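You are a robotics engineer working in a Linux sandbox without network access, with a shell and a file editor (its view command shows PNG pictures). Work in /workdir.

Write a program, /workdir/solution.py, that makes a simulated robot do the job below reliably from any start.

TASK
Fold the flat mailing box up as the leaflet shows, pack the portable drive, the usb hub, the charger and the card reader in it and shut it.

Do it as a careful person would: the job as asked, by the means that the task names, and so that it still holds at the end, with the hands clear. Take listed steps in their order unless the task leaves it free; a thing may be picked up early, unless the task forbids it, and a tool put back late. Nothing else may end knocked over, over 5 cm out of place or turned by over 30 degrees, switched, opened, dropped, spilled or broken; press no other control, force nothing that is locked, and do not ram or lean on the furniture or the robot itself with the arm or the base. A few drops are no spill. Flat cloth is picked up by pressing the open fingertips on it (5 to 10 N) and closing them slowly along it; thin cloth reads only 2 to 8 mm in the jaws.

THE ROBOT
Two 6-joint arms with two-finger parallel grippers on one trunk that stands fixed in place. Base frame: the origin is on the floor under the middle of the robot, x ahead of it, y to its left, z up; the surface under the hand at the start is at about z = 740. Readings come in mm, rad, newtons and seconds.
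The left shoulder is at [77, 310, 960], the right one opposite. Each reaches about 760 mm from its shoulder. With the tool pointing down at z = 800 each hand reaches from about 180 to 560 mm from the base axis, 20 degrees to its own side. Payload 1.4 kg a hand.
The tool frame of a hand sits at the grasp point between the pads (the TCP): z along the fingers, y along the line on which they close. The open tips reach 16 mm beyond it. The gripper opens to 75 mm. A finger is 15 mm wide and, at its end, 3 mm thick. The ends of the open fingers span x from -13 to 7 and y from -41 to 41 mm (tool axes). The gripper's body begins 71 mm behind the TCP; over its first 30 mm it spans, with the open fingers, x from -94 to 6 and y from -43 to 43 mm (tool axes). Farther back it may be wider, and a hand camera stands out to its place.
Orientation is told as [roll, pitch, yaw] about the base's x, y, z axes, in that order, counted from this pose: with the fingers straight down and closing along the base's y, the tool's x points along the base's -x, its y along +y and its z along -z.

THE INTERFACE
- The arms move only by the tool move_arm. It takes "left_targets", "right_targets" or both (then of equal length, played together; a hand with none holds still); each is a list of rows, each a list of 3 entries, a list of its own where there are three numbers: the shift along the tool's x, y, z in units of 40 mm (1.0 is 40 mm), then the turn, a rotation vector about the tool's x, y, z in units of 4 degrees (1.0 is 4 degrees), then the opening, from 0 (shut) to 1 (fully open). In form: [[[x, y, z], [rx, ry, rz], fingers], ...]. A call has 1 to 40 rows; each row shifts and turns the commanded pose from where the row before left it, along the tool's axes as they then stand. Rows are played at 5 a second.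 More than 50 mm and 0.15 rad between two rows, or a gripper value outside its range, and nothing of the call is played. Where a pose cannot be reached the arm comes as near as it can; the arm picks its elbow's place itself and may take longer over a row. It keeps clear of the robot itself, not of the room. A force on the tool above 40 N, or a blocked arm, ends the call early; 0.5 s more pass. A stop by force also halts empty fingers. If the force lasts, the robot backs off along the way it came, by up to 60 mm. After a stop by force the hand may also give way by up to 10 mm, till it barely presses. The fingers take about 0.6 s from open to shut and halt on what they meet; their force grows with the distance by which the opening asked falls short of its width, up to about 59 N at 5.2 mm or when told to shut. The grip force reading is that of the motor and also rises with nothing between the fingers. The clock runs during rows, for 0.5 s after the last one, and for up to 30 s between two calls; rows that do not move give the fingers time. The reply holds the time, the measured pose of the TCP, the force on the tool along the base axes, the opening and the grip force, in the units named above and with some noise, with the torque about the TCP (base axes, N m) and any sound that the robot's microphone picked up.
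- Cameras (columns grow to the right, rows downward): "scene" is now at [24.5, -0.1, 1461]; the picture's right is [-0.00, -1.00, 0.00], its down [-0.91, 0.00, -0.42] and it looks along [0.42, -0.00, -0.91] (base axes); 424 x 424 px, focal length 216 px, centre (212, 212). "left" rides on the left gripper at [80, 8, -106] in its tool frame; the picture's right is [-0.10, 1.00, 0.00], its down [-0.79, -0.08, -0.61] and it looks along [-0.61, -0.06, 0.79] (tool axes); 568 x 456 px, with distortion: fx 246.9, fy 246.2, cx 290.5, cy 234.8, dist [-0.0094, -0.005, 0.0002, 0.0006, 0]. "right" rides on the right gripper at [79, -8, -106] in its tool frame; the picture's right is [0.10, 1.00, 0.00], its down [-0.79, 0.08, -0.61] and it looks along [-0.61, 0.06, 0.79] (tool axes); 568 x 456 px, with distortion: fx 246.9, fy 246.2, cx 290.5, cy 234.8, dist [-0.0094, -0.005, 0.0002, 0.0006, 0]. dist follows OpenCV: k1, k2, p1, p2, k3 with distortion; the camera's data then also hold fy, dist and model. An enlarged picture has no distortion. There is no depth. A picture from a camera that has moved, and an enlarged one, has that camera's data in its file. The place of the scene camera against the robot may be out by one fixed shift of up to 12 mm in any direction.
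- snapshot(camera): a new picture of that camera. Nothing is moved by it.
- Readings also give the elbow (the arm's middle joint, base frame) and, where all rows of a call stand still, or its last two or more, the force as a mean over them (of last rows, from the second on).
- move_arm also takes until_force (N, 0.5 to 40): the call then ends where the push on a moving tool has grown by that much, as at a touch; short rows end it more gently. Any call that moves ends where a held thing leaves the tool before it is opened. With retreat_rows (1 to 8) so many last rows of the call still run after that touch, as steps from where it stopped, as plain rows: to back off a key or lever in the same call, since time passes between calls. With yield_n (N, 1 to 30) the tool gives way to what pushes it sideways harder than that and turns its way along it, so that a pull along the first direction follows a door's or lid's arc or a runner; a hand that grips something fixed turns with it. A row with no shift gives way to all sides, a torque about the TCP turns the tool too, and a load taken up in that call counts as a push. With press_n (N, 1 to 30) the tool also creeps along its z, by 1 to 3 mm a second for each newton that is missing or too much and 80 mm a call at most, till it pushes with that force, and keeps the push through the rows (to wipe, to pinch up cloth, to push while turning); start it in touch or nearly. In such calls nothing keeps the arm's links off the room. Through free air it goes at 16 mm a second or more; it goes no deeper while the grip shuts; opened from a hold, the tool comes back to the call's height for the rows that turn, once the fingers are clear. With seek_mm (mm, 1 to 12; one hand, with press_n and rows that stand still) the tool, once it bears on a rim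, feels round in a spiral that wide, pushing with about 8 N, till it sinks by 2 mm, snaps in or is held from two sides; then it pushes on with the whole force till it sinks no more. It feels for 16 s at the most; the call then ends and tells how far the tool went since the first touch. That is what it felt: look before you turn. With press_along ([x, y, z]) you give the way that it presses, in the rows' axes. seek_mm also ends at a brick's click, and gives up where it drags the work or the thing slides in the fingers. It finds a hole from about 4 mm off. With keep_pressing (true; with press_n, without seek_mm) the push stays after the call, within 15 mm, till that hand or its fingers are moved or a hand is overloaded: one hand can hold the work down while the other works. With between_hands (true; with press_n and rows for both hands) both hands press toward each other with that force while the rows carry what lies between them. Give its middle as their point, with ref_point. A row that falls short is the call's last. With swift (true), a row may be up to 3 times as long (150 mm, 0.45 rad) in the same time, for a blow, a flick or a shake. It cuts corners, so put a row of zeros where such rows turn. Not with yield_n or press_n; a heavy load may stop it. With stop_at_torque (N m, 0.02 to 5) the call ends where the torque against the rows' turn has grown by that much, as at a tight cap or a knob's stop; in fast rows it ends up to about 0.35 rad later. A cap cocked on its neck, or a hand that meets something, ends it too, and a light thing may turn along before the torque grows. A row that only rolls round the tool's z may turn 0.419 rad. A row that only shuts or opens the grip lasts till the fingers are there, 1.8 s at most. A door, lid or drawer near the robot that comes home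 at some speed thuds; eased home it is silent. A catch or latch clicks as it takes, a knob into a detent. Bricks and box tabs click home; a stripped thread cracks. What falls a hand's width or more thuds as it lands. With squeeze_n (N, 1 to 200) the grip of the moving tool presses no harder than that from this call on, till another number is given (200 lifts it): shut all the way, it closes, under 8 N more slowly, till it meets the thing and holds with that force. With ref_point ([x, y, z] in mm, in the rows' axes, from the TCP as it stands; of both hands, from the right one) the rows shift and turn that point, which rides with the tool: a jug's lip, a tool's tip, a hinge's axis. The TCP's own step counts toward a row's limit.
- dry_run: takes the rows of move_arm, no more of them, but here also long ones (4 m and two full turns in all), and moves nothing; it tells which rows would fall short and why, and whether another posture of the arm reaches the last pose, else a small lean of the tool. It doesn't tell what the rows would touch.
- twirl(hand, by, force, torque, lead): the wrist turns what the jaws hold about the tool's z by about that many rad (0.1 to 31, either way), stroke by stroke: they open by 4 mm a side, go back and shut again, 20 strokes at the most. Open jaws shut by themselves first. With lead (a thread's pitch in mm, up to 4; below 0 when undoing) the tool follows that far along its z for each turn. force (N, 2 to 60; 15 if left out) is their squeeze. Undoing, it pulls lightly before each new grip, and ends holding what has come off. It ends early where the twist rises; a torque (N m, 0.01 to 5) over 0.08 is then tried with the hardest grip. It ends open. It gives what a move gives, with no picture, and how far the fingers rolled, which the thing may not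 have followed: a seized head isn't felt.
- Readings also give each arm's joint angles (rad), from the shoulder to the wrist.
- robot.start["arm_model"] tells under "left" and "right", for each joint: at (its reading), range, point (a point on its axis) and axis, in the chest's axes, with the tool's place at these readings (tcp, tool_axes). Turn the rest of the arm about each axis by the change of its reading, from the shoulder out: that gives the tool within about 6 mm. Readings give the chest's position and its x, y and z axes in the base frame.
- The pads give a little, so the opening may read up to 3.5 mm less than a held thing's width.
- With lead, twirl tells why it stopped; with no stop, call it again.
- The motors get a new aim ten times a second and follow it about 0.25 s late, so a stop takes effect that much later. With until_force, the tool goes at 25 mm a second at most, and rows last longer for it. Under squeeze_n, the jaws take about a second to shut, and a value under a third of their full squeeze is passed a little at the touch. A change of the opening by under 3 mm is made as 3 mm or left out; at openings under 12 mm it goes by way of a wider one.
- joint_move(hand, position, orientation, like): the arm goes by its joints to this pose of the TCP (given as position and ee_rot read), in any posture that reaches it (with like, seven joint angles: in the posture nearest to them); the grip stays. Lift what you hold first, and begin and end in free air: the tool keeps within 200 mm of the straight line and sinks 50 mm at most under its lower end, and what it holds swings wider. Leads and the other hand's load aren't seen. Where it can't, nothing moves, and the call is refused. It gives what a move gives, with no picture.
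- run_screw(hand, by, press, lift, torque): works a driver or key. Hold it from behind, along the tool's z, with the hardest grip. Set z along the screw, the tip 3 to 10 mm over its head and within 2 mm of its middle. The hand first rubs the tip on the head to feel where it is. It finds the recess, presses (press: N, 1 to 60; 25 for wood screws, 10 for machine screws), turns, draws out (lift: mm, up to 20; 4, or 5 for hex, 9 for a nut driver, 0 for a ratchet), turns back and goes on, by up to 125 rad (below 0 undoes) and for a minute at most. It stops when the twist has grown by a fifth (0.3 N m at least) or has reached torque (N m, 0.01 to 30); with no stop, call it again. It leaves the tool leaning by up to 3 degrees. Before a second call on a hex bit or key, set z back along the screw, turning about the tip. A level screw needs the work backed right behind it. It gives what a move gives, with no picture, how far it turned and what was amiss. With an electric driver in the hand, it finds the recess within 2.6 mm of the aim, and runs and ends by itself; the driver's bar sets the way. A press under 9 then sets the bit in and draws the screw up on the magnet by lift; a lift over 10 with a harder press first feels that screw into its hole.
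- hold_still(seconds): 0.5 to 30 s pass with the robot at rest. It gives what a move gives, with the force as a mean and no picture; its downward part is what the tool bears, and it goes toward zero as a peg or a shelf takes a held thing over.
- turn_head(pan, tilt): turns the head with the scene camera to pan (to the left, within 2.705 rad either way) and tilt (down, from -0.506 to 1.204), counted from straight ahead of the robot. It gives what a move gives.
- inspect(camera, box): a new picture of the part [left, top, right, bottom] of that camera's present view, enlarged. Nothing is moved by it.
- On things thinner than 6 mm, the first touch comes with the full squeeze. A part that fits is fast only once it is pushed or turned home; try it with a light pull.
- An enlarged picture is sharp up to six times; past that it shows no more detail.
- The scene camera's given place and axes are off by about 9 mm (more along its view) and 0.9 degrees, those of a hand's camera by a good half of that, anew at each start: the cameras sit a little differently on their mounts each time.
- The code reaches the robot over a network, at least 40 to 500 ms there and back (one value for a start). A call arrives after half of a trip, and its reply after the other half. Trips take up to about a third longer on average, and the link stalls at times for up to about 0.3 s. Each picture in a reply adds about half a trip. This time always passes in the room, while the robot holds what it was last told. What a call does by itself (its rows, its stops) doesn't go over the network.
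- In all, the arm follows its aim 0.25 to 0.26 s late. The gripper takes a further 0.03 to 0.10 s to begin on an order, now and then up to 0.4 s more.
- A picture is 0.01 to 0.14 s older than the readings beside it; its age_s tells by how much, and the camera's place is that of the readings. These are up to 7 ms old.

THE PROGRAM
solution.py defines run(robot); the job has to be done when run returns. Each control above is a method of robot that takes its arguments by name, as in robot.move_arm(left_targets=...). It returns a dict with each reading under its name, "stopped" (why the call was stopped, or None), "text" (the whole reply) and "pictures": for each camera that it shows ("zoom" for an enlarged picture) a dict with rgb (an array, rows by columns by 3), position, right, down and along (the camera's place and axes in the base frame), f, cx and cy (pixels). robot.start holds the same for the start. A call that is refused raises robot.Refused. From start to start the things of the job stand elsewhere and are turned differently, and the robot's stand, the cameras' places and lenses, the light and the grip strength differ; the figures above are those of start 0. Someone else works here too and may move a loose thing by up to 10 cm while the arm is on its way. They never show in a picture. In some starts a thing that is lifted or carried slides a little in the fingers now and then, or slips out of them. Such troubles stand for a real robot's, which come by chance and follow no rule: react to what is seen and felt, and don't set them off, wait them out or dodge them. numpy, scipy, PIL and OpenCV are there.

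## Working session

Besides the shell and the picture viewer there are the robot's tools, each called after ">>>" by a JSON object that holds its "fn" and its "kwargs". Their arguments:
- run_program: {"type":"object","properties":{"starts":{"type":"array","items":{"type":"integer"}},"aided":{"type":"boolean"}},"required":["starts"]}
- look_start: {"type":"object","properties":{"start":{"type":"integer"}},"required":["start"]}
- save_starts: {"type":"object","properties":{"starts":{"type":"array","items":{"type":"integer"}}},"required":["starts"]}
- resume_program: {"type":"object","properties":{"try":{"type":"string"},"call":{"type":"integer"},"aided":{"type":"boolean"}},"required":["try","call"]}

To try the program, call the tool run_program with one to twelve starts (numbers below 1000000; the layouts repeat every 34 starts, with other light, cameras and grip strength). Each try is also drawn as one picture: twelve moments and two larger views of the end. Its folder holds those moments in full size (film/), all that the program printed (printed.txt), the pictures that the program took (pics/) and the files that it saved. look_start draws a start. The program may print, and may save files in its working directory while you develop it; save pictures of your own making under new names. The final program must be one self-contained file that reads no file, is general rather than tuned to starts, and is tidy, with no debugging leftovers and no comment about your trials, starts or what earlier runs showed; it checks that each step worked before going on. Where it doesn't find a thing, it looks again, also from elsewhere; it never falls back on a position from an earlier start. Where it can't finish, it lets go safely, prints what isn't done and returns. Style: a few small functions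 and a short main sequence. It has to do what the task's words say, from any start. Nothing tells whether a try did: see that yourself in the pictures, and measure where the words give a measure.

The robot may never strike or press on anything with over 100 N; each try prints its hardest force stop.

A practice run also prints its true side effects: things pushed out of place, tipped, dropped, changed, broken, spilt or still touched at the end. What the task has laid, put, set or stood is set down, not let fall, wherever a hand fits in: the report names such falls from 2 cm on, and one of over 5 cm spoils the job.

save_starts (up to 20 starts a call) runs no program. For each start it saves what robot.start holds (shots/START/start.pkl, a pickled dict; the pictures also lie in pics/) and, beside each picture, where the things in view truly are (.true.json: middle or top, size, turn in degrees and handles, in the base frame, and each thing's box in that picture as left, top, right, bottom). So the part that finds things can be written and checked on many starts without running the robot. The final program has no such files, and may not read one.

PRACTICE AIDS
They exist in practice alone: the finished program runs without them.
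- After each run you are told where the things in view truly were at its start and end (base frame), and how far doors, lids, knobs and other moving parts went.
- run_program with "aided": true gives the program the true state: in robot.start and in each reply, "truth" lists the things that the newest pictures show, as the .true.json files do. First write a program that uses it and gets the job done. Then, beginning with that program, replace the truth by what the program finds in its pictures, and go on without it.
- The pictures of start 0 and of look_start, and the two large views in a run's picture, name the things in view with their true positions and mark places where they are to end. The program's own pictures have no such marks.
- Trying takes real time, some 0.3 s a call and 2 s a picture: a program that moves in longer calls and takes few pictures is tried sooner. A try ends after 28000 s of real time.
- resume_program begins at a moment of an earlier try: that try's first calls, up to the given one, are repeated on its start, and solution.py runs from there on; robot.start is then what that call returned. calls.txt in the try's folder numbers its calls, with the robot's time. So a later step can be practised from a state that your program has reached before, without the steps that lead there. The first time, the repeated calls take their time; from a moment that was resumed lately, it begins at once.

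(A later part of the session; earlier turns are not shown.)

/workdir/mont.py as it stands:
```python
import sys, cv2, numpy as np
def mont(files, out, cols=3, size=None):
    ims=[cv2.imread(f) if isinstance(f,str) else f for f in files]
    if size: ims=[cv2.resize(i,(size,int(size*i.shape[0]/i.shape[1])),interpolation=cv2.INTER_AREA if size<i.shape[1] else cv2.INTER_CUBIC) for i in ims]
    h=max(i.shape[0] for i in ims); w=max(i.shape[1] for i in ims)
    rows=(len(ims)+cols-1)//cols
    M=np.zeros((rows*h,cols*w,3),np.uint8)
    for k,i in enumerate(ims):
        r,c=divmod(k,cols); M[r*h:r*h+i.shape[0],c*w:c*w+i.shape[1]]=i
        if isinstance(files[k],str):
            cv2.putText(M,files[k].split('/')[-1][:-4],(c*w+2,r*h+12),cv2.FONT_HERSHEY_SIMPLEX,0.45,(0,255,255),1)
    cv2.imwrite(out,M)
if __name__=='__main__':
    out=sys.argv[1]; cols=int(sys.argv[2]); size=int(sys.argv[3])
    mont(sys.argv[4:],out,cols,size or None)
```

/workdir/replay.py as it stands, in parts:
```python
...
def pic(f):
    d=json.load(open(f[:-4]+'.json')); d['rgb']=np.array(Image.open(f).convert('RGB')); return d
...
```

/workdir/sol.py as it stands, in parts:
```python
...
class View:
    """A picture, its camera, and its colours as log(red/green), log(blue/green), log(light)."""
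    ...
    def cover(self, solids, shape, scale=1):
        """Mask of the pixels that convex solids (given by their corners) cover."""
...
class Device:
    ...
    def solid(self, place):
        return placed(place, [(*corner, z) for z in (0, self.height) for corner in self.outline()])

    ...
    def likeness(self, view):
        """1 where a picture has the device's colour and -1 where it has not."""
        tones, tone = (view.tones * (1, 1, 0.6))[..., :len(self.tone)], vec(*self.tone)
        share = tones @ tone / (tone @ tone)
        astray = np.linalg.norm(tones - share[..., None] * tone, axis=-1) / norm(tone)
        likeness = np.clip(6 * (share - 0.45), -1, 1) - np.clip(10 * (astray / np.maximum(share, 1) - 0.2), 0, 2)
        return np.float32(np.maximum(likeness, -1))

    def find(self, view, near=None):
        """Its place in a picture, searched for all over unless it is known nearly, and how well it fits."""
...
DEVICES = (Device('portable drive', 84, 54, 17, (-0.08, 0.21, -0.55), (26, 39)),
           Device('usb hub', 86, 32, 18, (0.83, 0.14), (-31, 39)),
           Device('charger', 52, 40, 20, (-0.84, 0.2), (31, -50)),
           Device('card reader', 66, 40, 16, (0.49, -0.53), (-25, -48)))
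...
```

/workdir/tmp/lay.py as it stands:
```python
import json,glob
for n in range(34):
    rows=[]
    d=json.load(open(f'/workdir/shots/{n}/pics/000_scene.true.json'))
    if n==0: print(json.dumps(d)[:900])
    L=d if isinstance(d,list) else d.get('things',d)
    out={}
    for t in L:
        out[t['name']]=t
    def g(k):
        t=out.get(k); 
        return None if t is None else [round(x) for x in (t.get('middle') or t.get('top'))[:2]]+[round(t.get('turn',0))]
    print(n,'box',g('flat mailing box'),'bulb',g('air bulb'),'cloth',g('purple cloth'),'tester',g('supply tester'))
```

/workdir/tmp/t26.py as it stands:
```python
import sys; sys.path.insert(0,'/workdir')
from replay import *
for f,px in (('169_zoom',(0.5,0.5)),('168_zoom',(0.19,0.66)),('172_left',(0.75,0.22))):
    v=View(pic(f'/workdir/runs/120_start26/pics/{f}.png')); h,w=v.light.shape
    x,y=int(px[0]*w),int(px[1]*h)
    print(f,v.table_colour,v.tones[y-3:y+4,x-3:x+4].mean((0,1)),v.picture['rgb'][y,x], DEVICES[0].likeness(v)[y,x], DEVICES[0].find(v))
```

```bash
cd /workdir; sed -i "s/(t.get('middle') or t.get('top'))/(t.get('centre') or t.get('top'))/; s/'turn'/'yaw'/; /if n==0/d" tmp/lay.py; python3 tmp/lay.py
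cat >> tmp/t26.py <<'E'
ims=[]
for f in ('169_zoom','168_zoom','172_left'):
    v=View(pic(f'/workdir/runs/120_start26/pics/{f}.png'))
    L=DEVICES[0].likeness(v); im=cv2.cvtColor(np.uint8((L+1)*127),cv2.COLOR_GRAY2BGR)
    pl,sc=DEVICES[0].find(v)
    m=v.cover([DEVICES[0].solid(pl)],L.shape); im[cv2.Canny(m*255,10,20)>0]=(0,0,255); ims.append(im)
from mont import mont
mont(ims,'/workdir/tmp/m.png',3,500)
E
python3 tmp/t26.py >/dev/null
```

```text
0 box [350, -32, -90] bulb [245, 385, -90] cloth None tester None
1 box [379, 31, -93] bulb None cloth None tester None
2 box [443, -112, -82] bulb None cloth None tester None
3 box [348, 3, -66] bulb None cloth None tester None
4 box [389, -38, -102] bulb [295, 385, -90] cloth None tester None
5 box [388, -51, -98] bulb None cloth None tester None
6 box [384, -73, -76] bulb None cloth None tester [220, -760, -176]
7 box [451, -150, -85] bulb None cloth None tester None
8 box [381, -24, -83] bulb None cloth None tester None
9 box [419, 22, -120] bulb [295, 435, -90] cloth None tester None
10 box [342, -123, -63] bulb None cloth None tester None
11 box [454, 2, -116] bulb [295, 435, -90] cloth [496, 346, 0] tester None
12 box [356, -35, -65] bulb None cloth None tester None
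13 box [476, -56, -113] bulb [345, 385, -90] cloth [546, 296, 0] tester [270, -760, -176]
14 box [426, -61, -104] bulb None cloth None tester None
15 box [317, 21, -103] bulb None cloth [396, 346, 0] tester None
16 box [451, -26, -64] bulb None cloth None tester None
17 box [449, 10, -86] bulb None cloth [496, 396, 0] tester None
18 box [451, 35, -70] bulb [345, 485, -90] cloth None tester None
19 box [327, -24, -90] bulb None cloth None tester None
20 box [341, -105, -76] bulb None cloth None tester None
21 box [427, -141, -88] bulb [295, 335, -90] cloth None tester None
22 box [441, -16, -88] bulb None cloth None tester None
23 box [414, 67, -114] bulb None cloth [496, 446, 0] tester [220, -610, -176]
24 box [476, -10, -92] bulb None cloth [546, 346, 0] tester None
25 box [283, 26, -66] bulb None cloth None tester None
26 box [357, 94, -86] bulb None cloth None tester None
27 box [390, 78, -96] bulb [245, 535, -90] cloth None tester None
28 box [342, -7, -78] bulb None cloth None tester None
29 box [392, -134, -73] bulb [295, 335, -90] cloth None tester None
30 box [356, 1, -65] bulb None cloth None tester None
31 box [445, -9, -83] bulb [345, 435, -90] cloth None tester None
32 box [430, 22, 82] bulb None cloth [446, 396, 0] tester None
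33 box [482, -90, -158] bulb None cloth None tester None
```

View /workdir/tmp/m.png

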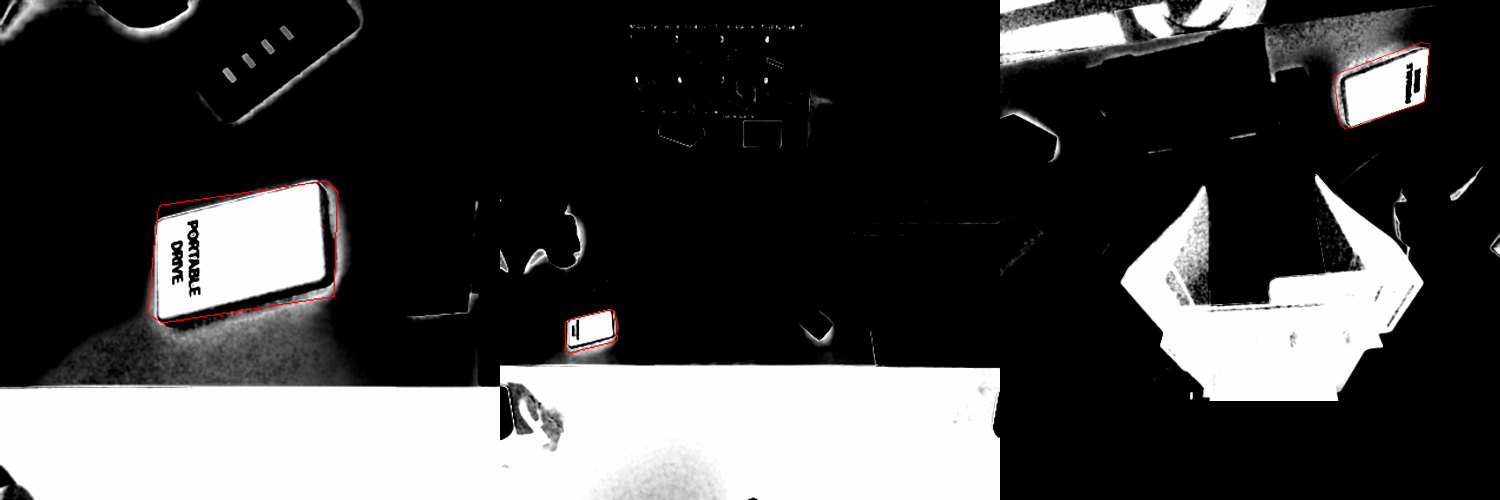

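```bash
cd /workdir; python3 - <<'E'
import cv2
from mont import mont
ims=[]
for n in (25,27,28,29,30,31,32,33):
    im=cv2.imread(f'shots/{n}/pics/000_scene.png')[90:300,60:380]; im=cv2.resize(im,None,fx=1.5,fy=1.5,interpolation=cv2.INTER_CUBIC); cv2.putText(im,str(n),(5,20),0,0.7,(0,255,255),2); ims.append(im)
mont(ims,'tmp/m.png',4)
import glob
fs=sorted(glob.glob('runs/120_start25/pics/*zoom.png'))
print([f.split('/')[-1][:3] for f in fs])
E
```

```text
['004', '005', '088', '100', '167', '168', '169', '170', '171', '172', '173', '174', '175', '176', '177', '226', '227', '228', '229', '230', '231', '266', '267', '268', '269', '270', '271', '316', '317', '318', '319', '320', '321', '366', '398', '442', '453', '528', '529', '530', '531', '532', '533', '573', '588', '602', '603', '604', '605', '606', '608', '649', '650', '651', '652', '653', '654', '703', '704', '705', '706', '707', '708', '726', '727', '728', '729', '730', '731', '767', '768', '769', '770', '771', '772', '789', '790', '791', '792', '793', '794', '803', '813', '838', '863', '871', '889', '911', '934', '957', '979']
```

View /workdir/tmp/m.png

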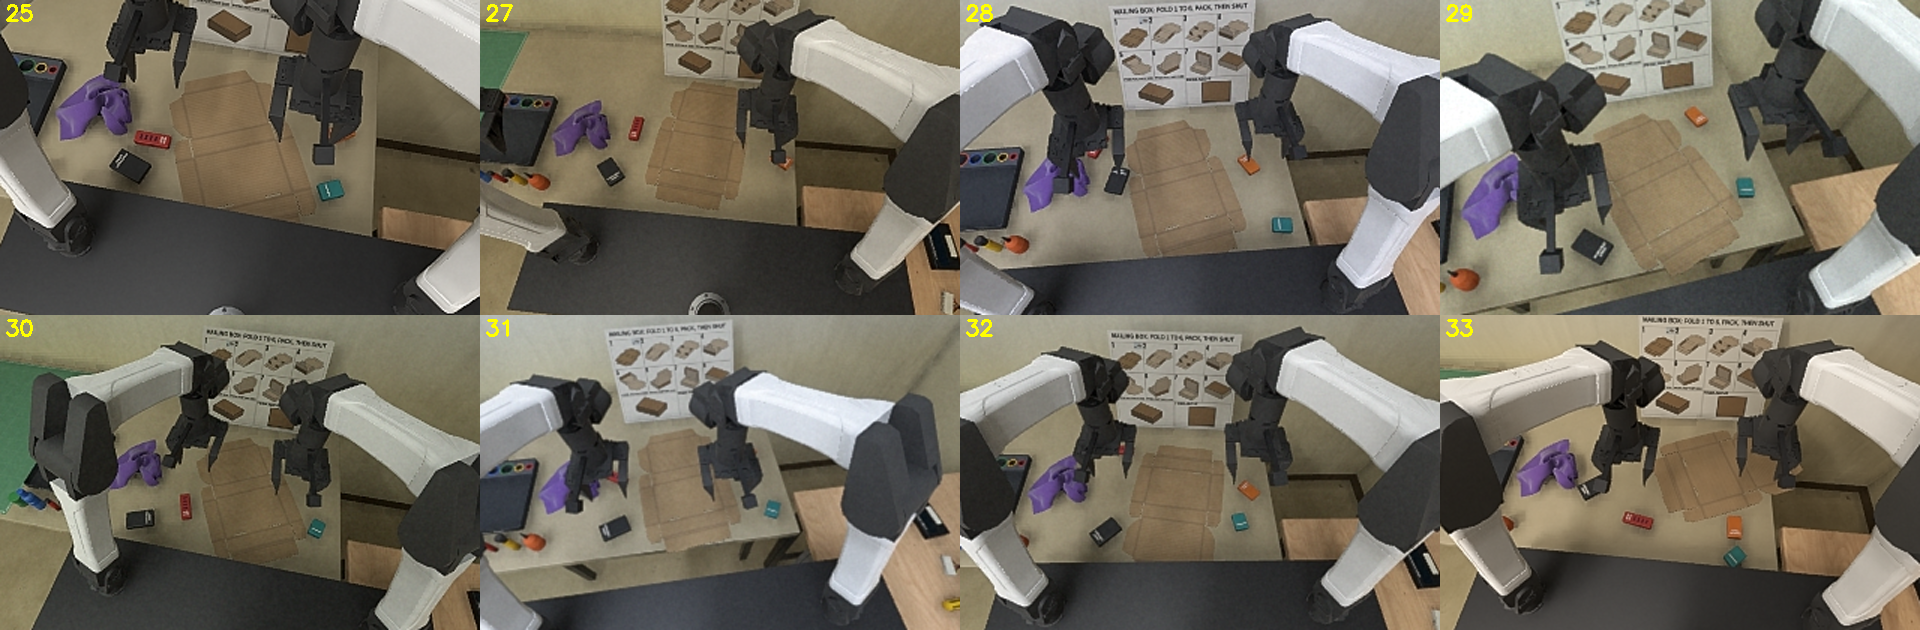

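```bash
cd /workdir; cat src/g_tray.py
```

```text
# ------------------------------------------------------------------------------------ steps 2 to 6
# Card springs back by about half of what it is folded, so every crease is folded well past its goal.

WALLS = ['front', ('side', LEFT), ('side', RIGHT)]
TRAY = dict.fromkeys([*WALLS, 'top', 'inner', ('front ear', LEFT), ('front ear', RIGHT)], 90)


def side_is_up(box, side):
    return box.folds['side', side] > 68


def pry_side(rig, side, height):
    """Push on a side wall's cut edge and lift it by friction, so that a finger fits under it.

    Tell whether the wall is half up already: seen from above, that can look the same as flat.
    """
    inward, held, seen = -side * V, rig.aim(-side).F, rig.box.folds['side', side]
    rest = seen if 0 < seen < 35 else 0

    def edge(angle, push, lift):
        up, normal = wall_axes(side, angle)
        return dict(p=vec(0, side * SIDE_WALL, height - 45 * cos_sin(rest)[1]) + 45 * up, F=lift * normal - push * up)

    rig.move_both({side: [edge(rest, 13, -3)], -side: [dict(F=held - 6.5 * inward)]}, force_step=2, slack=70)
    half_up = side * rig.tip(side)[1] < 130
    if rest < 10 and not half_up:
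        rig.move(side, edge(rest, 13, 0), edge(rest + 10, 13, 3),
                 *[edge(angle, 13, 5) for angle in np.linspace(rest + 20, 50, 4)], step=1.5, force_step=1, slack=30)
    rig.move_both({side: [edge(35, 3, 1), dict(p=(0, side * 155, 20), F=NO_FORCE)], -side: [dict(F=held)]},
                  step=8, force_step=3)
    return half_up


def fold_side(rig, side):
    """One hand holds the base down; the other gets under the side wall and folds it right over."""
    def under(angle, force, radius=36, inwards=0):
        (up, normal), share = wall_axes(side, angle), np.clip((angle - 56) / 50, 0, 1) if half_up else 1
        return dict(p=vec(0, side * (SIDE_WALL + 2 * up[2]), height + CARD / 2 - 3 * normal[2]) + radius * up,
                    F=share * (force * normal - inwards * up))

    hold_down(rig, -side, (0, -side * 58, CARD), 22, 15, -10)
    finger = Aim((0, side * 155, 0), leaning(side, -10, 0), at=(0, -2 * side, 16))
    height = touch_table(rig, side, finger, -side * 8 * V)
    half_up = pry_side(rig, side, height)
    low = rig.first_reachable(side, (finger.but(p=(0, side * 155, height + 2 + pitch / 10), R=leaning(side, 30, pitch))
                                     for pitch in range(0, 26, 5)))
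    rig.move(side, low, dict(p=low.p - side * 10 * V, F=-side * 3 * V), step=6)
    rig.move(side, under(20, 4, 41, 4), under(30, 4, 40, 4), under(45, 5, 38, 2), under(60, 5),
             dict(under(70, 4), R=leaning(side, 20, 0)), step=5)
    rig.move(side, *[under(angle, 4) for angle in range(80, 131, 10)], under(140, 8), under(150, 15),
             under(164, 22), step=8)
    rig.move(side, under(130, 2), under(110, 0), (0, side * 110, 70), step=12, force_step=4)
    lift_off(rig, -side)
    rig.box.folds |= {('side', side): 83, ('front ear', side): -36, ('back ear', side): -36}


def turn_ear(rig, side, end, start, flipped=False):
    """Take an ear between the nearly shut fingers and turn it as far as the wrist goes; tell where it rests."""
    up, inward = wall_axes(side, 82)
    axis, crease = np.cross(end * U, inward), vec(68.2 * end, side * SIDE_WALL, CARD / 2) + 26 * up
    radius, pitch = (35, -18) if flipped else (35, -10) if end > 0 else (47, 0)

    def fork(angle, opening, force=0, ahead=0):
        axes = tool(side * 8, pitch * np.clip((110 - angle) / 70, 0, 1), 180 * flipped)
        return Aim(crease + rot(axis, angle) @ U * end * radius + inward * np.clip(angle / 10 - 10, 0, 5),
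                   rot(axis, angle + ahead) @ axes, opening, force * rot(axis, angle) @ inward, (3, 0, 16))

    def loose(angle, opening, rise=45):
        return rig.first_reachable(side, (fork(angle, opening, 0, ahead) for ahead in range(0, 33, 3)), rise)

    come_down(rig, side, loose(start, 36 if flipped else 48), 45)
    angles = [angle for angle in np.arange(start + 25, 161, 5) if rig.can(side, fork(angle, 6, 1.5))]
    if not angles:
        raise Trouble('the wrist cannot turn the ear')
    rig.move(side, loose(start + 5, 24), loose(start + 12, 12), loose(start + 20, 6), turn=7)
    rig.move(side, *[fork(angle, 6, 1.5) for angle in angles], turn=7)
    rest = 0.57 * (angles[-1] - 10)
    rig.move(side, *[loose(angle, 6, 0) for angle in np.linspace(angles[-1], rest, 6)], dict(g=30),
             raised(rig, side, loose(rest, 30, 0), 45), turn=8)
    return rest


def pinch_back_ear(rig, side):
    """Pinch a back ear flat against its side wall."""
    up, inward = wall_axes(side, 85)

    def jaws(angle, outside, shut=False):
        c, s = cos_sin(angle)
        gap = 34 * s + outside + CARD
        return Aim(vec(68.2 + 34 * c, side * SIDE_WALL, CARD / 2) + 24 * up + inward * (gap / 2 - outside - 1.3),
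                   leaning(side, 5, -8), 0 if shut else gap, at=(6.5, 0, 16))

    come_down(rig, side, jaws(55, 12), 40)
    rig.move(side, jaws(70, 10), jaws(90, 8), jaws(110, 5), jaws(130, 2), jaws(145, 0), jaws(160, 0),
             *[jaws(175, 0, True)] * 4, step=8)
    rig.move(side, jaws(160, 2), jaws(145, 3), *[jaws(angle, 4) for angle in (130, 110, 90, 75)], step=10)
    rig.move(side, rig.aim(side).p + 45 * UP)


def ear_is_in(box, name, side):
    return box.folds[name, side] > 70


def fold_ears(rig, side):
    """One hand holds the box by its wall; the other folds the ears of the opposite wall in."""
    folds = rig.box.folds
    grip_wall(rig, -side, side_grip(-side, 10), 3)
    if not ear_is_in(rig.box, 'back ear', side):
        if folds['back ear', side] < 60:
            turn_ear(rig, side, 1, max(folds['back ear', side] - 5, -22))
        pinch_back_ear(rig, side)
        folds['back ear', side] = 90
    if not ear_is_in(rig.box, 'front ear', side):
        if folds['front ear', side] < 28:
            folds['front ear', side] = turn_ear(rig, side, -1, max(folds['front ear', side] - 5, -22))
        folds['front ear', side] = turn_ear(rig, side, -1, folds['front ear', side], flipped=True)
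    release_wall(rig, -side)


def on_flap(end, first, second, radius, v=0, hinge=48):
    """A point of the front (-1) or back (1) panels, bent at the base and at a second crease; the normal there."""
    (c1, s1), (c2, s2), beyond = cos_sin(first), cos_sin(first + second), radius - hinge
    return vec(end * (71.6 + hinge * c1 + beyond * c2), v, CARD / 2 + hinge * s1 + beyond * s2), vec(-end * s2, 0, c2)


def raise_front(rig):
    """Hold the box by a side wall and stand it up on its front panels, so that the table folds them."""
    grip, crease = side_grip(LEFT, 0, 84, 19, 17), vec(-71.6, 0, CARD / 2)
    to_room = vec(460 - rig.box.place[0], np.clip(-5 - rig.box.place[1], -35, 0), 0)

    def tipped(angle, slope, share, force):
        """The base and the front panels at these angles to the table, a share of the way to where there is room."""
        turned = rot(V, -angle)
        point = crease + share * to_room + 94 * (rot(V, -slope) @ U - U) + turned @ (grip.p - crease)
        return Aim(point + 4 * (force < 0) * UP, turned @ grip.R, 0, -force * UP)

    grip_wall(rig, LEFT, grip)
    rig.move(LEFT, *[tipped(45 * k, 45 * k, k * k, -0.4) for k in np.linspace(0.1, 1, 10)])
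    rig.move(LEFT, *[tipped(45 + 43 * k, 45 - 45 * k, 1, min(12 * k, 2 + 3 * k)) for k in np.linspace(0, 1, 12)])
    rig.move(LEFT, tipped(70, 0, 1, 3), tipped(55, 0, 1, 1),
             *[tipped(40 * k, 0, k, -0.4) for k in np.linspace(1, 0, 6)], grip.but(g=0))
    release_wall(rig, LEFT)
    rig.box.folds['front'] = 42


def is_rolled(box):
    return min(box.folds[wall] for wall in WALLS) > 72 and box.folds['top'] + box.folds['inner'] > 150


def on_inner_wall(front, bend, opening, force=NO_FORCE):
    point, normal = on_flap(-1, front, bend, 87, -70)
    return Aim(point - 2.8 * normal, tool(yaw=90), opening, force, (0, -opening / 2 - 1.5, 16))


def lead_inner_wall(rig, most, farthest):
    """Lead the inner wall round the front wall's top, up to a force and an angle; tell whether it came down."""
    top, force, goal = vec(-69, -70, RIM), 4, None
    for _ in range(20):
        u, _, z = rig.tip(RIGHT) - top
        angle = (np.degrees(np.arctan2(u, z)) + 90) % 360 - 90
        rig.box.folds |= dict(front=52, top=min(angle / 2, 40), inner=max(angle - 85, 0))
        if goal:
            force = np.clip(force + (goal - angle - 3) * 0.2, 4, 12)
        if angle > farthest or (angle < 100 and force > most):
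            break
        goal = angle + 12
        c, s = cos_sin(goal)
        c2, s2 = cos_sin(max(angle + 6 + np.interp(angle, [60, 110], [8, 0]), 45))
        radius = np.interp(goal, [90, 130, 175], [37, 36, 34])
        rig.move(RIGHT, dict(p=top + radius * vec(s, 0, c), F=force * vec(c2, 0, -s2)), step=4)
    return angle > 142


def roll_inner_wall(rig):
    """With open jaws astride the front wall, roll the inner wall into the box.

    While its creases are stiff it pushes the ears in and could miss them, so the first strokes stop
    short and let the ears spring back.
    """
    folds = rig.box.folds
    front, bend = min(folds['front'], 62), folds['top'] + folds['inner']
    opening, off = (50, 12 * UP) if bend > 70 else (0, -16 * U)
    come_down(rig, RIGHT, on_inner_wall(front, bend, opening).shifted(off), 40)
    rig.move(RIGHT, on_inner_wall(front + 10, bend, opening, (1, 0, -opening / 25)), step=6)
    for limits in ((7, 73), (9, 86), (11, 142), *[(12, 142)] * 4):
        rig.move(RIGHT, on_inner_wall(76, bend + 5, max(opening, 30), (2, 0, -bend / 30)),
                 on_inner_wall(86, bend + 12, 50, (2.5, 0, -0.5 - min(bend / 16, 4))), step=6)
        if lead_inner_wall(rig, *limits):
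            return
        bend = folds['top'] + folds['inner']
        rig.move(RIGHT, on_inner_wall(84, bend + 15, 50, (1.5, 0, -2)), on_inner_wall(62, bend, 30), step=8)
    raise Trouble('the inner wall does not come down')


def squeeze_double_wall(rig):
    rig.move(RIGHT, dict(p=(-46, -70, 7), F=(-2.5, 0, -5)), dict(p=(-46, -70, 6), F=(-5, 0, 0)), step=3)
    for opening in (40, 32):
        rig.move(RIGHT, dict(p=(-46, -70, 6), g=opening, at=(0, -opening / 2 - 1.5, 16)), step=3)
    for _ in range(3):
        middle = -73 + min(rig.opening(RIGHT), 24) / 2
        rig.move(RIGHT, dict(p=(middle, -70, 7), g=0, at=TIP, F=NO_FORCE), step=3, squeeze_n=200)
    rig.box.folds |= dict(top=52, inner=62)


def roll_front(rig):
    """One hand rolls the inner wall over and squeezes it upright; the other presses till its tabs click."""
    rig.clicks = 0
    hold_down(rig, LEFT, (42, 12, CARD), 24, 27, 0)
    roll_inner_wall(rig)
    squeeze_double_wall(rig)
    rig.move(LEFT, dict(F=NO_FORCE), (30, 58, 12), (22, 115, 80), force_step=5)
    hold_down(rig, LEFT, (-67, 77, RIM + 4), 28, 28, 5)
    for strokes in range(4):
        if strokes:
            rig.move(RIGHT, dict(F=NO_FORCE), *[dict(g=15)] * 2, (-69, -70, 14), step=4, force_step=5, squeeze_n=200)
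            rig.move(RIGHT, dict(g=0))
        for squeeze in (20, 12, 8):
            rig.move(RIGHT, dict(F=-5 * UP), dict(F=-15 * UP), squeeze_n=squeeze)
        if strokes and rig.clicks > 1:
            break
    rig.move_both({RIGHT: [dict(F=NO_FORCE)], LEFT: [dict(F=NO_FORCE), (-67, 90, 90)]}, force_step=5)
    rig.park(LEFT)
    rig.move(RIGHT, *[dict(g=19)] * 3, squeeze_n=200)
    rig.move(RIGHT, *[dict(g=45 if rig.clicks else 75)] * 3, rig.aim(RIGHT).p + 70 * UP)
    if rig.clicks:
        rig.box.folds |= TRAY


def raise_back(rig):
    """One hand lifts the tray a little, so that a finger of the other gets under the lid and raises the back wall."""
    beside = rig.first_reachable(RIGHT, (Aim((176.6, -150, 14), leaning(RIGHT, 45, -pitch))
                                         for pitch in range(5, 30, 4)))

    def under(angle, force, behind):
        point, normal = on_flap(1, angle, min(angle / 3, 6), 105, -110, 45)
        return beside.but(p=point - behind * normal, F=force * normal)

    grip_wall(rig, LEFT, side_grip(LEFT, -30, 90))
    grip = rig.aim(LEFT)
    rig.move(LEFT, dict(p=grip.p + 38 * UP, F=0.6 * UP))
    come_down(rig, RIGHT, beside, 60)
    rig.move(RIGHT, beside.shifted(38 * V), step=10)
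    rig.move_both({LEFT: [grip, dict(F=-8 * UP)], RIGHT: [under(8, 1.5, 0)]}, step=6)
    rig.move(RIGHT, *[under(angle, 2.4, np.interp(angle, [0, 45, 90], [18, 16, 8]))
                      for angle in range(17, 99, 9)], step=10)
    rig.move(RIGHT, under(80, 1.5, 16), under(60, 0.5, 16), under(45, 0, 16), under(32, 0, 16),
             under(32, 0, 16).shifted(-48 * V), step=15)
    release_wall(rig, LEFT)
    rig.box.folds |= dict(back=38, lid=2)
```

```bash
cd /workdir; python3 mont.py tmp/m.png 6 320 $(for k in 316 366 398 442 453 528 573 588 602 789 803 813 838 863 871 889 911 979; do echo runs/120_start25/pics/${k}_zoom.png; done); cat src/e_calibrate.py; grep -n "" runs/120_start25/calls.txt | sed -n 825,865p | cut -d: -f2- | tr '\n' ';'
```

```text
# ------------------------------------------------------------------------------------ calibration
# The flat blank is a pattern of known shape. The scene camera and both hand cameras are matched to
# its outline, which ties the arms, the cameras and the table together.

def find_edges(view, pixels, normals, reach):
    """How far along each normal the card ends, and how clear that edge is."""
    steps = np.arange(-reach - 4, reach + 4.01, 0.5)
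    lines, across = pixels[:, None] + normals[:, None] * steps[:, None], normals[:, None, ::-1] * [1, -1]
    hue = np.mean([sample(view.colour[..., 0], lines + across * k) for k in (-1.5, 0, 1.5)], 0)
    drop = convolve1d(np.nan_to_num(hue), np.r_[-np.ones(6), 0, np.ones(6)] / 6, axis=1)
    light = sample(view.light, lines, 0)
    even = minimum_filter1d(light, 15) > np.maximum(0.6 * maximum_filter1d(light, 15), 45)
    drop = np.where(even & (abs(steps) <= reach) & (drop < 0.2), drop, 0)
    best = np.clip(np.argmax(drop * (1 - 0.3 * (steps / reach) ** 2), 1), 1, len(steps) - 2)
    before, peak, after = (drop[np.arange(len(pixels)), best + k] for k in (-1, 0, 1))
    between = np.clip((before - after) / 2 / np.minimum(before - 2 * peak + after, -1e-9), -1, 1)
    return steps[best] + 0.5 * between * ((before > 0) & (after > 0)), peak


@dataclass
class Edges:
    """Points of the blank's outline, the pixels where a view shows them and the edge's normals there."""
    view: View
    points: np.ndarray
    pixels: np.ndarray
    normals: np.ndarray

    def misses(self, camera, points=None):
        shown = self.view.project(self.points if points is None else points, camera)
        return ((shown - self.pixels) * self.normals).sum(1)

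    def only(self, keep):
        return Edges(self.view, self.points[keep], self.pixels[keep], self.normals[keep])


def match_blank(view, place, reaches):
    """Move a view's camera till the blank's outline lies on the picture's edges; give those edges."""
    points, outward = blank_outline(place)
    (at, axes), change = view.camera, np.zeros(6)

    def camera(change):
        return at + change[:3], rot(change[3:], 0.3) @ axes

    for reach in reaches:
        pixels = view.project(points)
        normals = (view.project(points + np.cross(UP, outward)) - pixels)[:, ::-1] * [1, -1]
        normals /= np.linalg.norm(normals, axis=1)[:, None] + 1e-9
        normals *= np.sign(((view.project(points + outward) - pixels) * normals).sum(1))[:, None]
        offsets, clearness = find_edges(view, pixels, normals, reach)
        edges = Edges(view, points, pixels + normals * offsets[:, None], normals).only(clearness > 0.055)
        change = least_squares(lambda x: np.r_[edges.misses(camera(x)), x / 30], change,
                               loss='cauchy', f_scale=max(0.7, reach / 5)).x
        view.camera = camera(change)
    near = abs(edges.misses(view.camera)) < 1.2
    return edges.only(near) if near.sum() > max(90, 0.8 * len(near)) else None


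def point_camera(view, place):
    """Turn a view's camera, by up to 13 degrees, till the blank's outline lies near the card's edges."""
    points, outward = (part[::3] for part in blank_outline(place))
    lit = cv2.erode(view.light, np.ones((5, 5))) > 50
    hue = np.where(lit, cv2.GaussianBlur(view.colour[..., 0], (0, 0), 2), np.nan)

    def score(camera):
        inner, outer = (sample(hue, view.project(points + k * outward, camera)) for k in (-9, 9))
        return np.where(inner - outer < 0.2, np.clip(inner - outer, -0.05, 0.1), 0).sum()

    turns = itertools.product(np.arange(-13, 13.1, 1.3), np.arange(-13, 13.1, 1.3), range(-9, 10, 3))
    view.camera = max(((view.camera[0], view.camera[1] @ rot(turn)) for turn in turns), key=score)


def finger_end(side):
    return vec(6, 38.6 * side, 16)


def find_fingertips(views, mount):
    """The pixels where the open fingers end, in the median of many pictures of their own camera."""
    red = np.float32(np.median([view.picture['rgb'][..., 0] for view in views], 0))
    s, t = np.meshgrid(np.arange(-55, 45, 0.25), np.arange(-40, 40, 0.25), indexing='ij')
    tips = []
    for side in HANDS:
        guess, root = (views[0].project(finger_end(side) + vec(0, 2.2 * side, -24) * k, mount) for k in (0, 1))
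        along = (guess - root) / norm(guess - root)
        pixels = guess + s[..., None] * along + t[..., None] * vec(-along[1], along[0])
        patch = sample(cv2.GaussianBlur(red, (0, 0), 0.5), pixels)
        dark, bright = np.percentile(patch[:40], 15), np.median(patch[-100:])
        labels = cv2.connectedComponents(np.uint8(patch < (dark + bright) / 2))[1]
        finger = labels == np.bincount(labels[0], minlength=2)[1:].argmax() + 1
        end = np.nonzero(finger.sum(1) >= 8)[0].max()
        rows = slice(end - 14, end - 4)
        tips.append(pixels[rows][finger[rows]].mean(0) + along * (s[end, 0] - s[rows][finger[rows]].mean()))
    return np.array(tips)


def fit_arm(arm, sights, tips=None):
    """Find the errors of an arm that explain what its camera saw: the blank, and its own fingertips."""
    view, loads = sights[0][1].view, [arm.load(joints) for joints, _ in sights]

    def misses(errors):
        parts = [errors / ERROR_SIZE]
        for (joints, edges), load in zip(sights, loads):
            parts.append(edges.misses(arm.true_camera(joints, errors, load)) * 4.5 / len(edges.points) ** 0.5)
        if tips is not None:
            ends = view.project(np.array([finger_end(side) for side in HANDS]), arm.true_mount(errors))
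            parts.append((ends - tips).ravel() / 0.15)
        return np.concatenate(parts)

    fit = least_squares(misses, arm.errors, x_scale=ERROR_SIZE, max_nfev=12)
    arm.errors = fit.x
    return np.sqrt(2 * fit.cost / len(sights))


def viewing_poses(arm, place, chance):
    """Joint angles of varied poses over the table from which the hand's camera sees much of the blank."""
    points, poses = blank_outline(place)[0], []
    while len(poses) < 22:
        p = chance.uniform((290, -120, TABLE + 85), (500, 120, TABLE + 140))
        yaw, pitch, roll = chance.uniform((-110, -25, -30), (110, 30, 30))
        axes = tool(0, pitch, yaw - 30 * arm.side) @ rot(U, roll)
        camera = p + axes @ arm.mount[0]
        x, y, z = ((points - camera) @ axes @ arm.mount[1]).T
        in_sight = np.sum((abs(x) < z) & (y < 0.25 * z) & (y > -0.85 * z))
        if (in_sight >= (170 if poses else 220) and camera[0] > 220 and (p + axes @ WRIST)[0] < 560
                and arm.can(Aim(p, axes, 75, at=np.zeros(3)), 0.2)):
            poses.append(arm.joints(p, axes))
    return poses[:1] + sorted(poses[1:], key=lambda joints: joints[5])


def calibrate_arm(rig, side, chance):
    arm, sights = rig.arms[side], []
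    arm.errors = np.zeros(len(ERROR_SIZE))
    for joints in viewing_poses(arm, rig.box.place, chance):
        rig.swing_joints({side: (joints, 75)})
        view = rig.hand_view(side)
        if len(sights) < 2:
            point_camera(view, rig.box.place)
        edges = match_blank(view, rig.box.place, (20, 12, 6, 3))
        if edges:
            sights.append((rig.joints(side), edges))
            if len(sights) < 5:
                fit_arm(arm, sights)
    views = [edges.view for _, edges in sights]
    return len(sights) >= 14 and fit_arm(arm, sights, find_fingertips(views, arm.mount)) < 12


def locate_blank(rig):
    """Find the blank with the scene camera, turning the head if it has to."""
    for pan, tilt in ((0, 1.0), (0, 1.1), (0.2, 1.0), (-0.2, 1.0)):
        rig.robot.turn_head(pan=pan, tilt=tilt)
        view = rig.scene_view()
        place = next(search_table(from_above(view, card_map(view)), np.array(mirrored(BLANK)), range(-60, 61, 2)))
        view, rig.box = rig.scene_view(blank_outline(place)[0]), Box(place)
        at, axes = view.camera
        if rig.box.fit(view) > 0.4 and match_blank(view, rig.box.place, (10, 6, 3)):
            rig.scene_fix = view.camera[0] - at, view.camera[1] @ axes.T
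            return
    raise GiveUp('finding the flat box')


def calibrate(rig):
    """Calibrate the scene camera and each arm; an arm is done again if the blank moved meanwhile."""
    locate_blank(rig)
    rig.look()
    chance = np.random.default_rng(2)
    for side in HANDS:
        for _ in range(3):
            before, good = rig.box.place, calibrate_arm(rig, side, chance)
            rig.look()
            if good and norm(rig.box.place - before) < 2:
                break
        else:
            raise GiveUp(f'calibrating the {HANDS[side]} arm')
    middles = {arm: arm.joints(vec(360, 0, TABLE + 40), DOWN) for arm in rig.arms.values()}
    shift = np.mean([arm.chain(j)[0] - arm.true_pose(j)[0] for arm, j in middles.items()], 0) * [1, 1, 0]
    for arm in rig.arms.values():
        arm.errors[6:9] += shift
    rig.scene_fix = rig.scene_fix[0] + shift, rig.scene_fix[1]
    rig.box.place = rig.box.place + shift


825 1060.1 s move_arm;826 1061.1 s move_arm;827 1062.0 s move_arm;828 1062.8 s move_arm;829 1065.5 s move_arm;830 1067.8 s move_arm;831 1071.5 s move_arm;832 1071.7 s inspect;833 1075.1 s move_arm;834 1076.0 s move_arm;835 1077.5 s move_arm;836 1080.4 s move_arm;837 1081.7 s move_arm;838 1083.4 s move_arm;839 1090.7 s move_arm;840 1093.4 s move_arm;841 1095.5 s move_arm;842 1097.6 s move_arm;843 1098.7 s move_arm;844 1100.6 s move_arm;845 1101.9 s move_arm;846 1103.0 s move_arm;847 1104.6 s move_arm;848 1105.7 s move_arm;849 1108.0 s move_arm;850 1108.9 s joint_move;851 1111.2 s move_arm;852 1112.1 s joint_move;853 1115.2 s move_arm;854 1115.4 s inspect;855 1119.2 s move_arm;856 1120.0 s move_arm;857 1121.5 s move_arm;858 1124.4 s move_arm;859 1125.7 s move_arm;860 1127.4 s move_arm;861 1134.2 s move_arm;862 1136.9 s move_arm;863 1139.0 s move_arm;864 1141.1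 s move_arm;865 1142.2 s move_arm;
```

View /workdir/tmp/m.png

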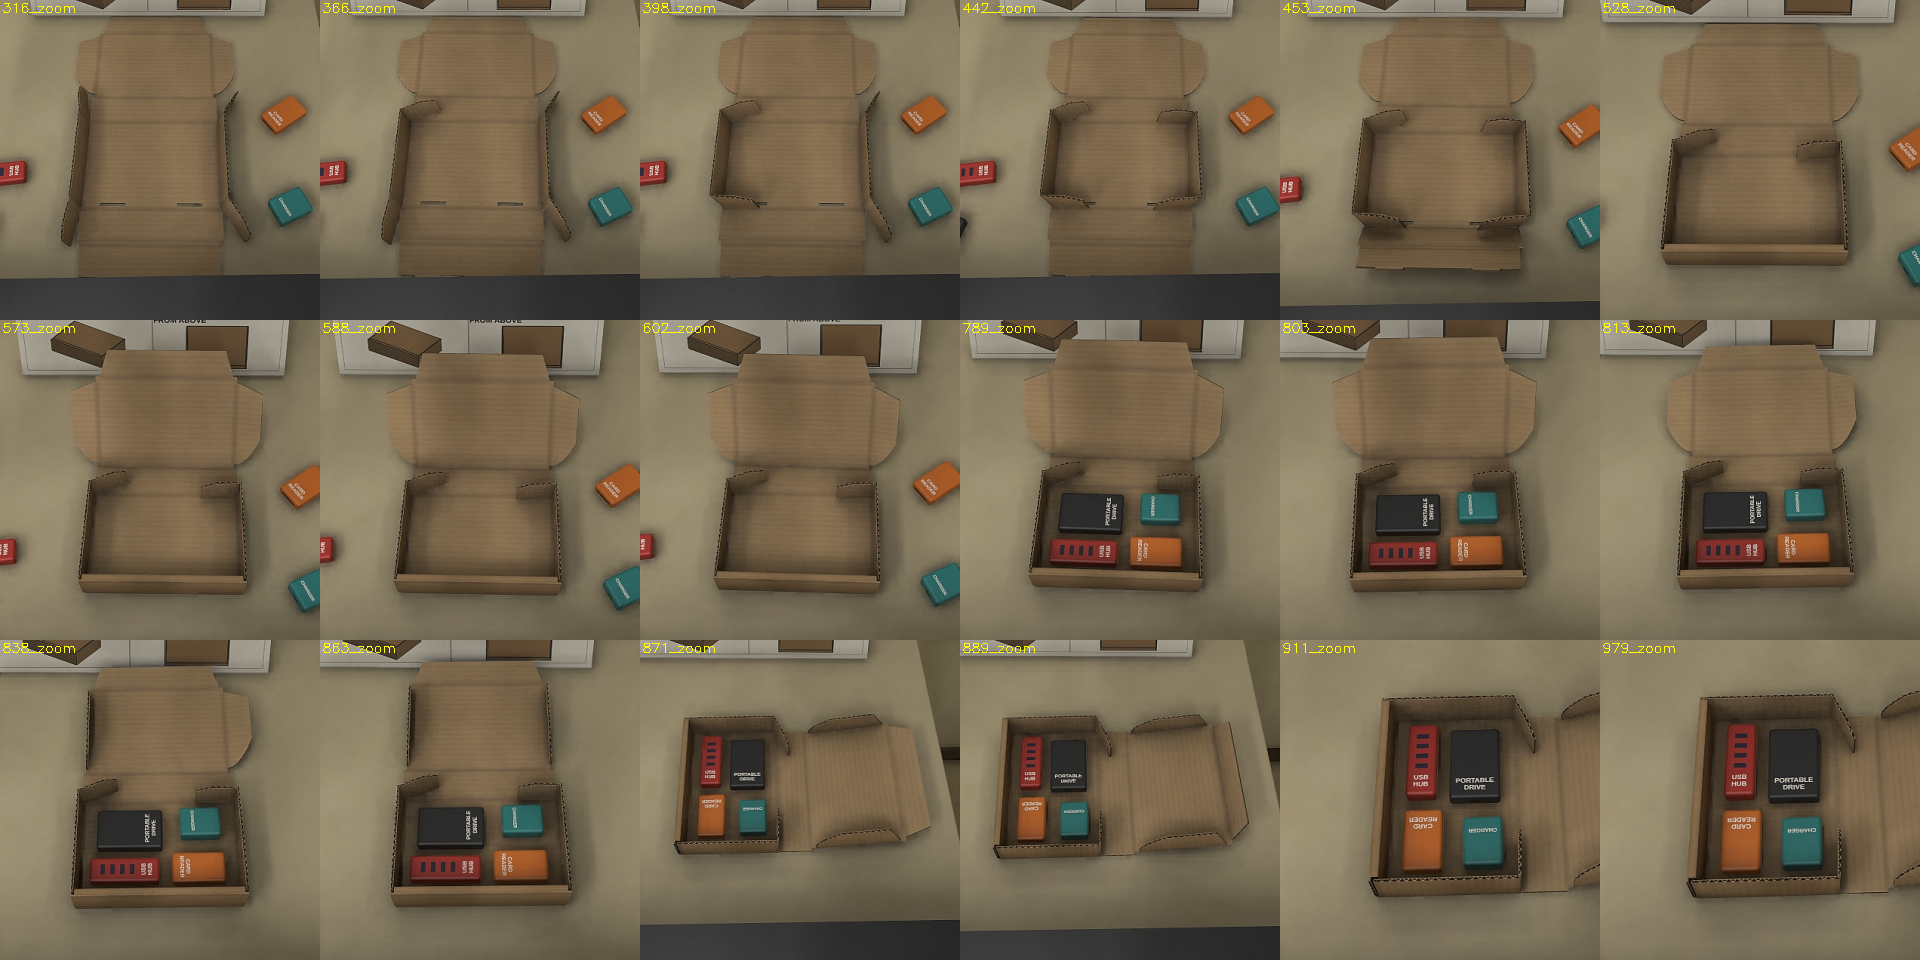

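```bash
cd /workdir; ls runs/120_start25/film; sed -n 854,945p runs/120_start25/calls.txt | awk '{printf "%s:%s%s ", $1,$2,($4=="move_arm"?"":"("$4")")}'; cat harness.py; ls -d runs/* | tail -40 | tr '\n' ' '
```

```text
00_0s.png
01_37s.png
02_84s.png
03_130s.png
04_211s.png
05_292s.png
06_456s.png
07_631s.png
08_783s.png
09_916s.png
10_1134s.png
11_1291s.png
854:1115.4(inspect) 855:1119.2 856:1120.0 857:1121.5 858:1124.4 859:1125.7 860:1127.4 861:1134.2 862:1136.9 863:1139.0 864:1141.1 865:1142.2 866:1144.0 867:1145.4 868:1146.5 869:1147.6 870:1148.7 871:1151.0 872:1151.8(joint_move) 873:1154.1 874:1155.0(joint_move) 875:1158.0 876:1158.1(inspect) 877:1161.9 878:1162.8 879:1164.3 880:1167.2 881:1168.5 882:1170.2 883:1177.0 884:1179.7 885:1181.8 886:1183.9 887:1185.1 888:1187.1 889:1188.4 890:1189.5 891:1190.7 892:1191.8 893:1194.1 894:1195.0(joint_move) 895:1197.3 896:1198.2(joint_move) 897:1201.2 898:1201.3(inspect) 899:1204.9 900:1205.8 901:1207.3 902:1210.2 903:1211.5 904:1213.2 905:1219.9 906:1222.6 907:1224.7 908:1226.8 909:1227.9 910:1229.8 911:1231.1 912:1232.4 913:1233.6 914:1234.8 915:1237.1 916:1238.0(joint_move) 917:1240.3 918:1241.2(joint_move) 919:1244.1 920:1244.3(inspect) 921:1248.1 922:1249.2 923:1250.7 924:1253.6 925:1254.9 926:1256.6 927:1263.3 928:1266.0 929:1268.1 930:1270.2 931:1271.3 932:1273.2 933:1274.5 934:1275.6 935:1276.7 936:1277.8 937:1280.1 938:1281.0(joint_move) 939:1283.3 940:1284.2(joint_move) 941:1287.1 942:1287.3(inspect) 943:1288.8(joint_move) 944:1289.7(joint_move) 945:1290.6 """development only: wraps sol.py with printing and saved states"""
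import sys,pickle,copy,time,glob,traceback,inspect
sys.path.insert(0,'/workdir')
import numpy as np, sol, coll
from sol import *
np.set_printoptions(precision=1,suppress=True,linewidth=200)
N={'front wall':'front','wall top':'top','inner wall':'inner','back wall':'back','lid':'lid','lid flap':'tuck'}
for s,n in HANDS.items(): N.update({f'{n} side':('side',s),f'{n} front ear':('front ear',s),f'{n} back ear':('back ear',s),f'{n} lid wing':('wing',s)})
SHORT={v:''.join(w[0] for w in k.split()).upper() for k,v in N.items()}
FROM=['']; DRY=[]; STATES={}; LOOKS=[]; VERBOSE=[1]; OUT=[]; LAST={}
def truth_of(r):
    T={t['name'].replace('flat mailing box ',''):t for t in r.get('truth',[])}
    folds={N[n]:t['now'] for n,t in T.items() if n in N and 'now' in t}; t=T.get('flat mailing box')
    return folds,(None if t is None else vec(t['centre'][0],t['centre'][1],(t['yaw']+270)%360-180)),T
def changes(r):
    folds,place,T=truth_of(r); out=[f'{SHORT[k]}={v:.0f}' for k,v in folds.items() if abs(LAST.get(k,0)-v)>1.5]
    LAST.update({k:v for k,v in folds.items() if abs(LAST.get(k,0)-v)>1.5})
    if place is not None and (norm(place-LAST.get('place',0))>1.5 or T['flat mailing box']['tilt']):
        LAST['place']=place; out.append(f"@{place[0]:.0f},{place[1]:.0f},{place[2]:.0f}"+(f" tilt{T['flat mailing box']['tilt']}" if T['flat mailing box']['tilt'] else ''))
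    for n in ('portable drive','usb hub','charger','card reader'):
        if n in T:
            p=vec(*T[n]['centre'],T[n]['yaw'])
            if norm(p-LAST.get(n,0))>2.5: LAST[n]=p; out.append(f"{n.split()[-1][:3]}:{p[0]:.0f},{p[1]:.0f},{p[2]-740:.0f},y{p[3]:.0f}"+(f",t{T[n]['tilt']}" if T[n]['tilt'] else ''))
    return ' '.join(out)
def caller():
    fr=[f for f in inspect.stack(0) if f.filename.endswith(('sol.py','solution.py')) and f.function not in('play','move','move_both','swing','swing_joints','<lambda>','<dictcomp>','<listcomp>','commands')]
    return f'{fr[0].function}:{fr[0].lineno}' if fr else '?'
class Spy:
    def __init__(s,robot): s.robot=robot; s.n=0; s.last=robot.start; s.Refused=robot.Refused; s.start=robot.start
    def __getattr__(s,name):
        def call(**k):
            r=getattr(s.robot,name)(**k); s.n+=1; s.last=s.last|r; return r
        return call
_play=Rig.play
def way_gap(rig,poses):
    P={h:[e for _,e in rig.arms[h].rows(poses[h])] if h in poses else [rig.arms[h].told] for h in HANDS}
    if min(norm(a[0]-b[0]) for a in P[LEFT] for b in P[RIGHT])>330: return 99
    return min(coll.gap(*[rig.arms[h].joints(*P[h][min(i,len(P[h])-1)][:2]) for h in HANDS]) for i in range(max(map(len,P.values()))))
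def play(rig,poses,**k):
    wg=way_gap(rig,poses) if DRY else 99
    try: _play(rig,poses,**k)
    except Trouble as e: print('   TROUBLE in play:',e); raise
    finally:
        r=rig.reply; who=caller(); gap=min(wg,coll.gap(rig.joints(LEFT),rig.joints(RIGHT)))
        extra=[l for l in r['text'].split('\n') if not l.startswith(('left_','right_','t:','chest','head','stops so far')) and 'joints allow' not in l]
        free=who.startswith(('park','calibrate')) or inspect.stack(0)[1].function=='swing_joints'
        ch=changes(r)
        if VERBOSE[0] and not free or extra or gap<30 or ch and VERBOSE[0]:
            s=f'{rig.robot.n} {who}'
            for h in ([] if free else poses):
                F=frame(rig.box.place)[1].T@r[HANDS[h]+'_wrist_force']
                s+=f" {HANDS[h][0]}{np.round(rig.tip(h)).astype(int)} lag{np.round(rig.aim(h).p-rig.tip(h)).astype(int)} F{np.round(F).astype(int)}"+(f' o{rig.opening(h):.1f}' if rig.opening(h)>0.5 else '')
            print(' '.join(s.split()).replace('[ ','['),ch,f'GAP{gap:.0f}' if gap<35 else '',*extra)
Rig.play=play
_commands=Arm.commands
def commands(arm,way):
    if DRY:
        bad=[a for a in way if not arm.can(a,0.0)]
        if bad: print('PLATE',caller(),arm.name,len(bad),bad[0].p)
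    return _commands(arm,way)
Arm.commands=commands
def keep(rig):
    STATES[round(rig.robot.last['t'],1)]=copy.deepcopy({k:v for k,v in rig.__dict__.items() if k not in('robot','reply','scene')}|{'cam':rig.scene.camera,'pic':{k:v for k,v in rig.scene.picture.items()}})
_fit=Box.fit
def fit(box,view,unknown=(),moved=False):
    prior=copy.deepcopy(box); t=time.time(); q=_fit(box,view,unknown,moved); r=RIG[0].robot.last
    folds,place,T=truth_of(r); LOOKS.append(dict(pic=view.picture,camera=view.camera,prior=prior,unknown=unknown,moved=moved,folds=folds,place=place,T=T))
    print(f"{RIG[0].robot.n} t{r['t']:.0f} LOOK q{q:.2f} {box.place} true-{'' if place is None else place-box.place}",' '.join(f"{SHORT[k]}={box.folds[k]:.0f}({folds.get(k,np.nan):.0f})" for k in unknown),f'{time.time()-t:.1f}s')
    return q
Box.fit=fit
_look=Rig.look
def look(rig,*a,**k):
    v=_look(rig,*a,**k); keep(rig); return v
Rig.look=look
RIG=[None]
def begin(robot):
    rig=RIG[0]=Rig.__new__(Rig); spy=Spy(robot); t=round(robot.start['t'],1)
    if t<1: rig.__init__(spy); return rig
    for f in sorted(glob.glob(f'/workdir/runs/{FROM[0]}*/rigs.pkl'))[::-1]:
        S=pickle.load(open(f,'rb'))
        for k,st in sorted(S.items(),key=lambda x:abs(x[0]-t)):
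            if abs(k-t)<2.5 and all(norm(st['arms'][h].told[0]-vec(*robot.start[HANDS[h]+'_position']))<25 for h in HANDS):
                print('state from',f,k); rig.__dict__.update(st); rig.robot=spy; rig.reply=robot.start; rig.scene=View(st['pic']); rig.scene.camera=st['cam']; return rig
    raise RuntimeError('no state')
def drive(robot,plan):
    import io,contextlib
    buf=io.StringIO()
    with contextlib.redirect_stdout(buf): drive_(robot,plan)
    open('trace.txt','w').write(buf.getvalue())
    print('\n'.join(l[:200] for l in buf.getvalue().split('\n') if l and (not l[0].isdigit() or 'heard' in l or 'leant' in l)))
def drive_(robot,plan):
    rig=begin(robot); t0=time.time()
    try: plan(rig)
    except Exception as e: print('ENDED',repr(e),[(f.name,f.lineno) for f in traceback.extract_tb(e.__traceback__)][1:])
    finally:
        print(f"end t={rig.robot.last['t']:.0f} calls={rig.robot.n} real={time.time()-t0:.0f} cpu={time.process_time():.0f}")
        pickle.dump(STATES,open('rigs.pkl','wb')); pickle.dump(LOOKS,open('looks.pkl','wb')); pickle.dump(FINDS,open('finds.pkl','wb'))
_find=Device.find; FINDS=[]
def find(d,view,near=None):
    p,q=_find(d,view,near); rig=RIG[0]; folds,place,T=truth_of(rig.robot.last); e=''
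    if place is not None: LAST['off']=place-rig.box.place
    if d.name in T and 'off' in LAST:
        t=T[d.name]; e=p+LAST['off']-vec(*t['centre'][:2],t['yaw']+90); e[2]=(e[2]+90)%180-90; e=np.round(e).astype(int)
    if near is not None: FINDS.append((d.name,view.picture,view.camera,near,p,q))
    if near is not None or q<0.62: print(f"{rig.robot.n} {'HOVER' if near is not None else 'WEAK'} {d.name} q{q:.2f} {p} d{'' if near is None else p-near} err{e}")
    return p,q
Device.find=find
runs/103_start11 runs/103_start14 runs/103_start16 runs/103_start8 runs/104_start11 runs/105_start11 runs/106_start14 runs/107_start14 runs/108_start14 runs/108_start34 runs/108_start43 runs/108_start45 runs/110_start14 runs/110_start39 runs/110_start43 runs/110_start52 runs/111_start43 runs/112_start43 runs/113_start43 runs/114_start43 runs/115_start35 runs/115_start36 runs/115_start37 runs/115_start38 runs/115_start40 runs/115_start41 runs/115_start43 runs/115_start44 runs/116_start37 runs/117_start37 runs/118_start36 runs/119_start36 runs/120_start20 runs/120_start21 runs/120_start22 runs/120_start23 runs/120_start24 runs/120_start25 runs/120_start26 runs/120_start27 
```

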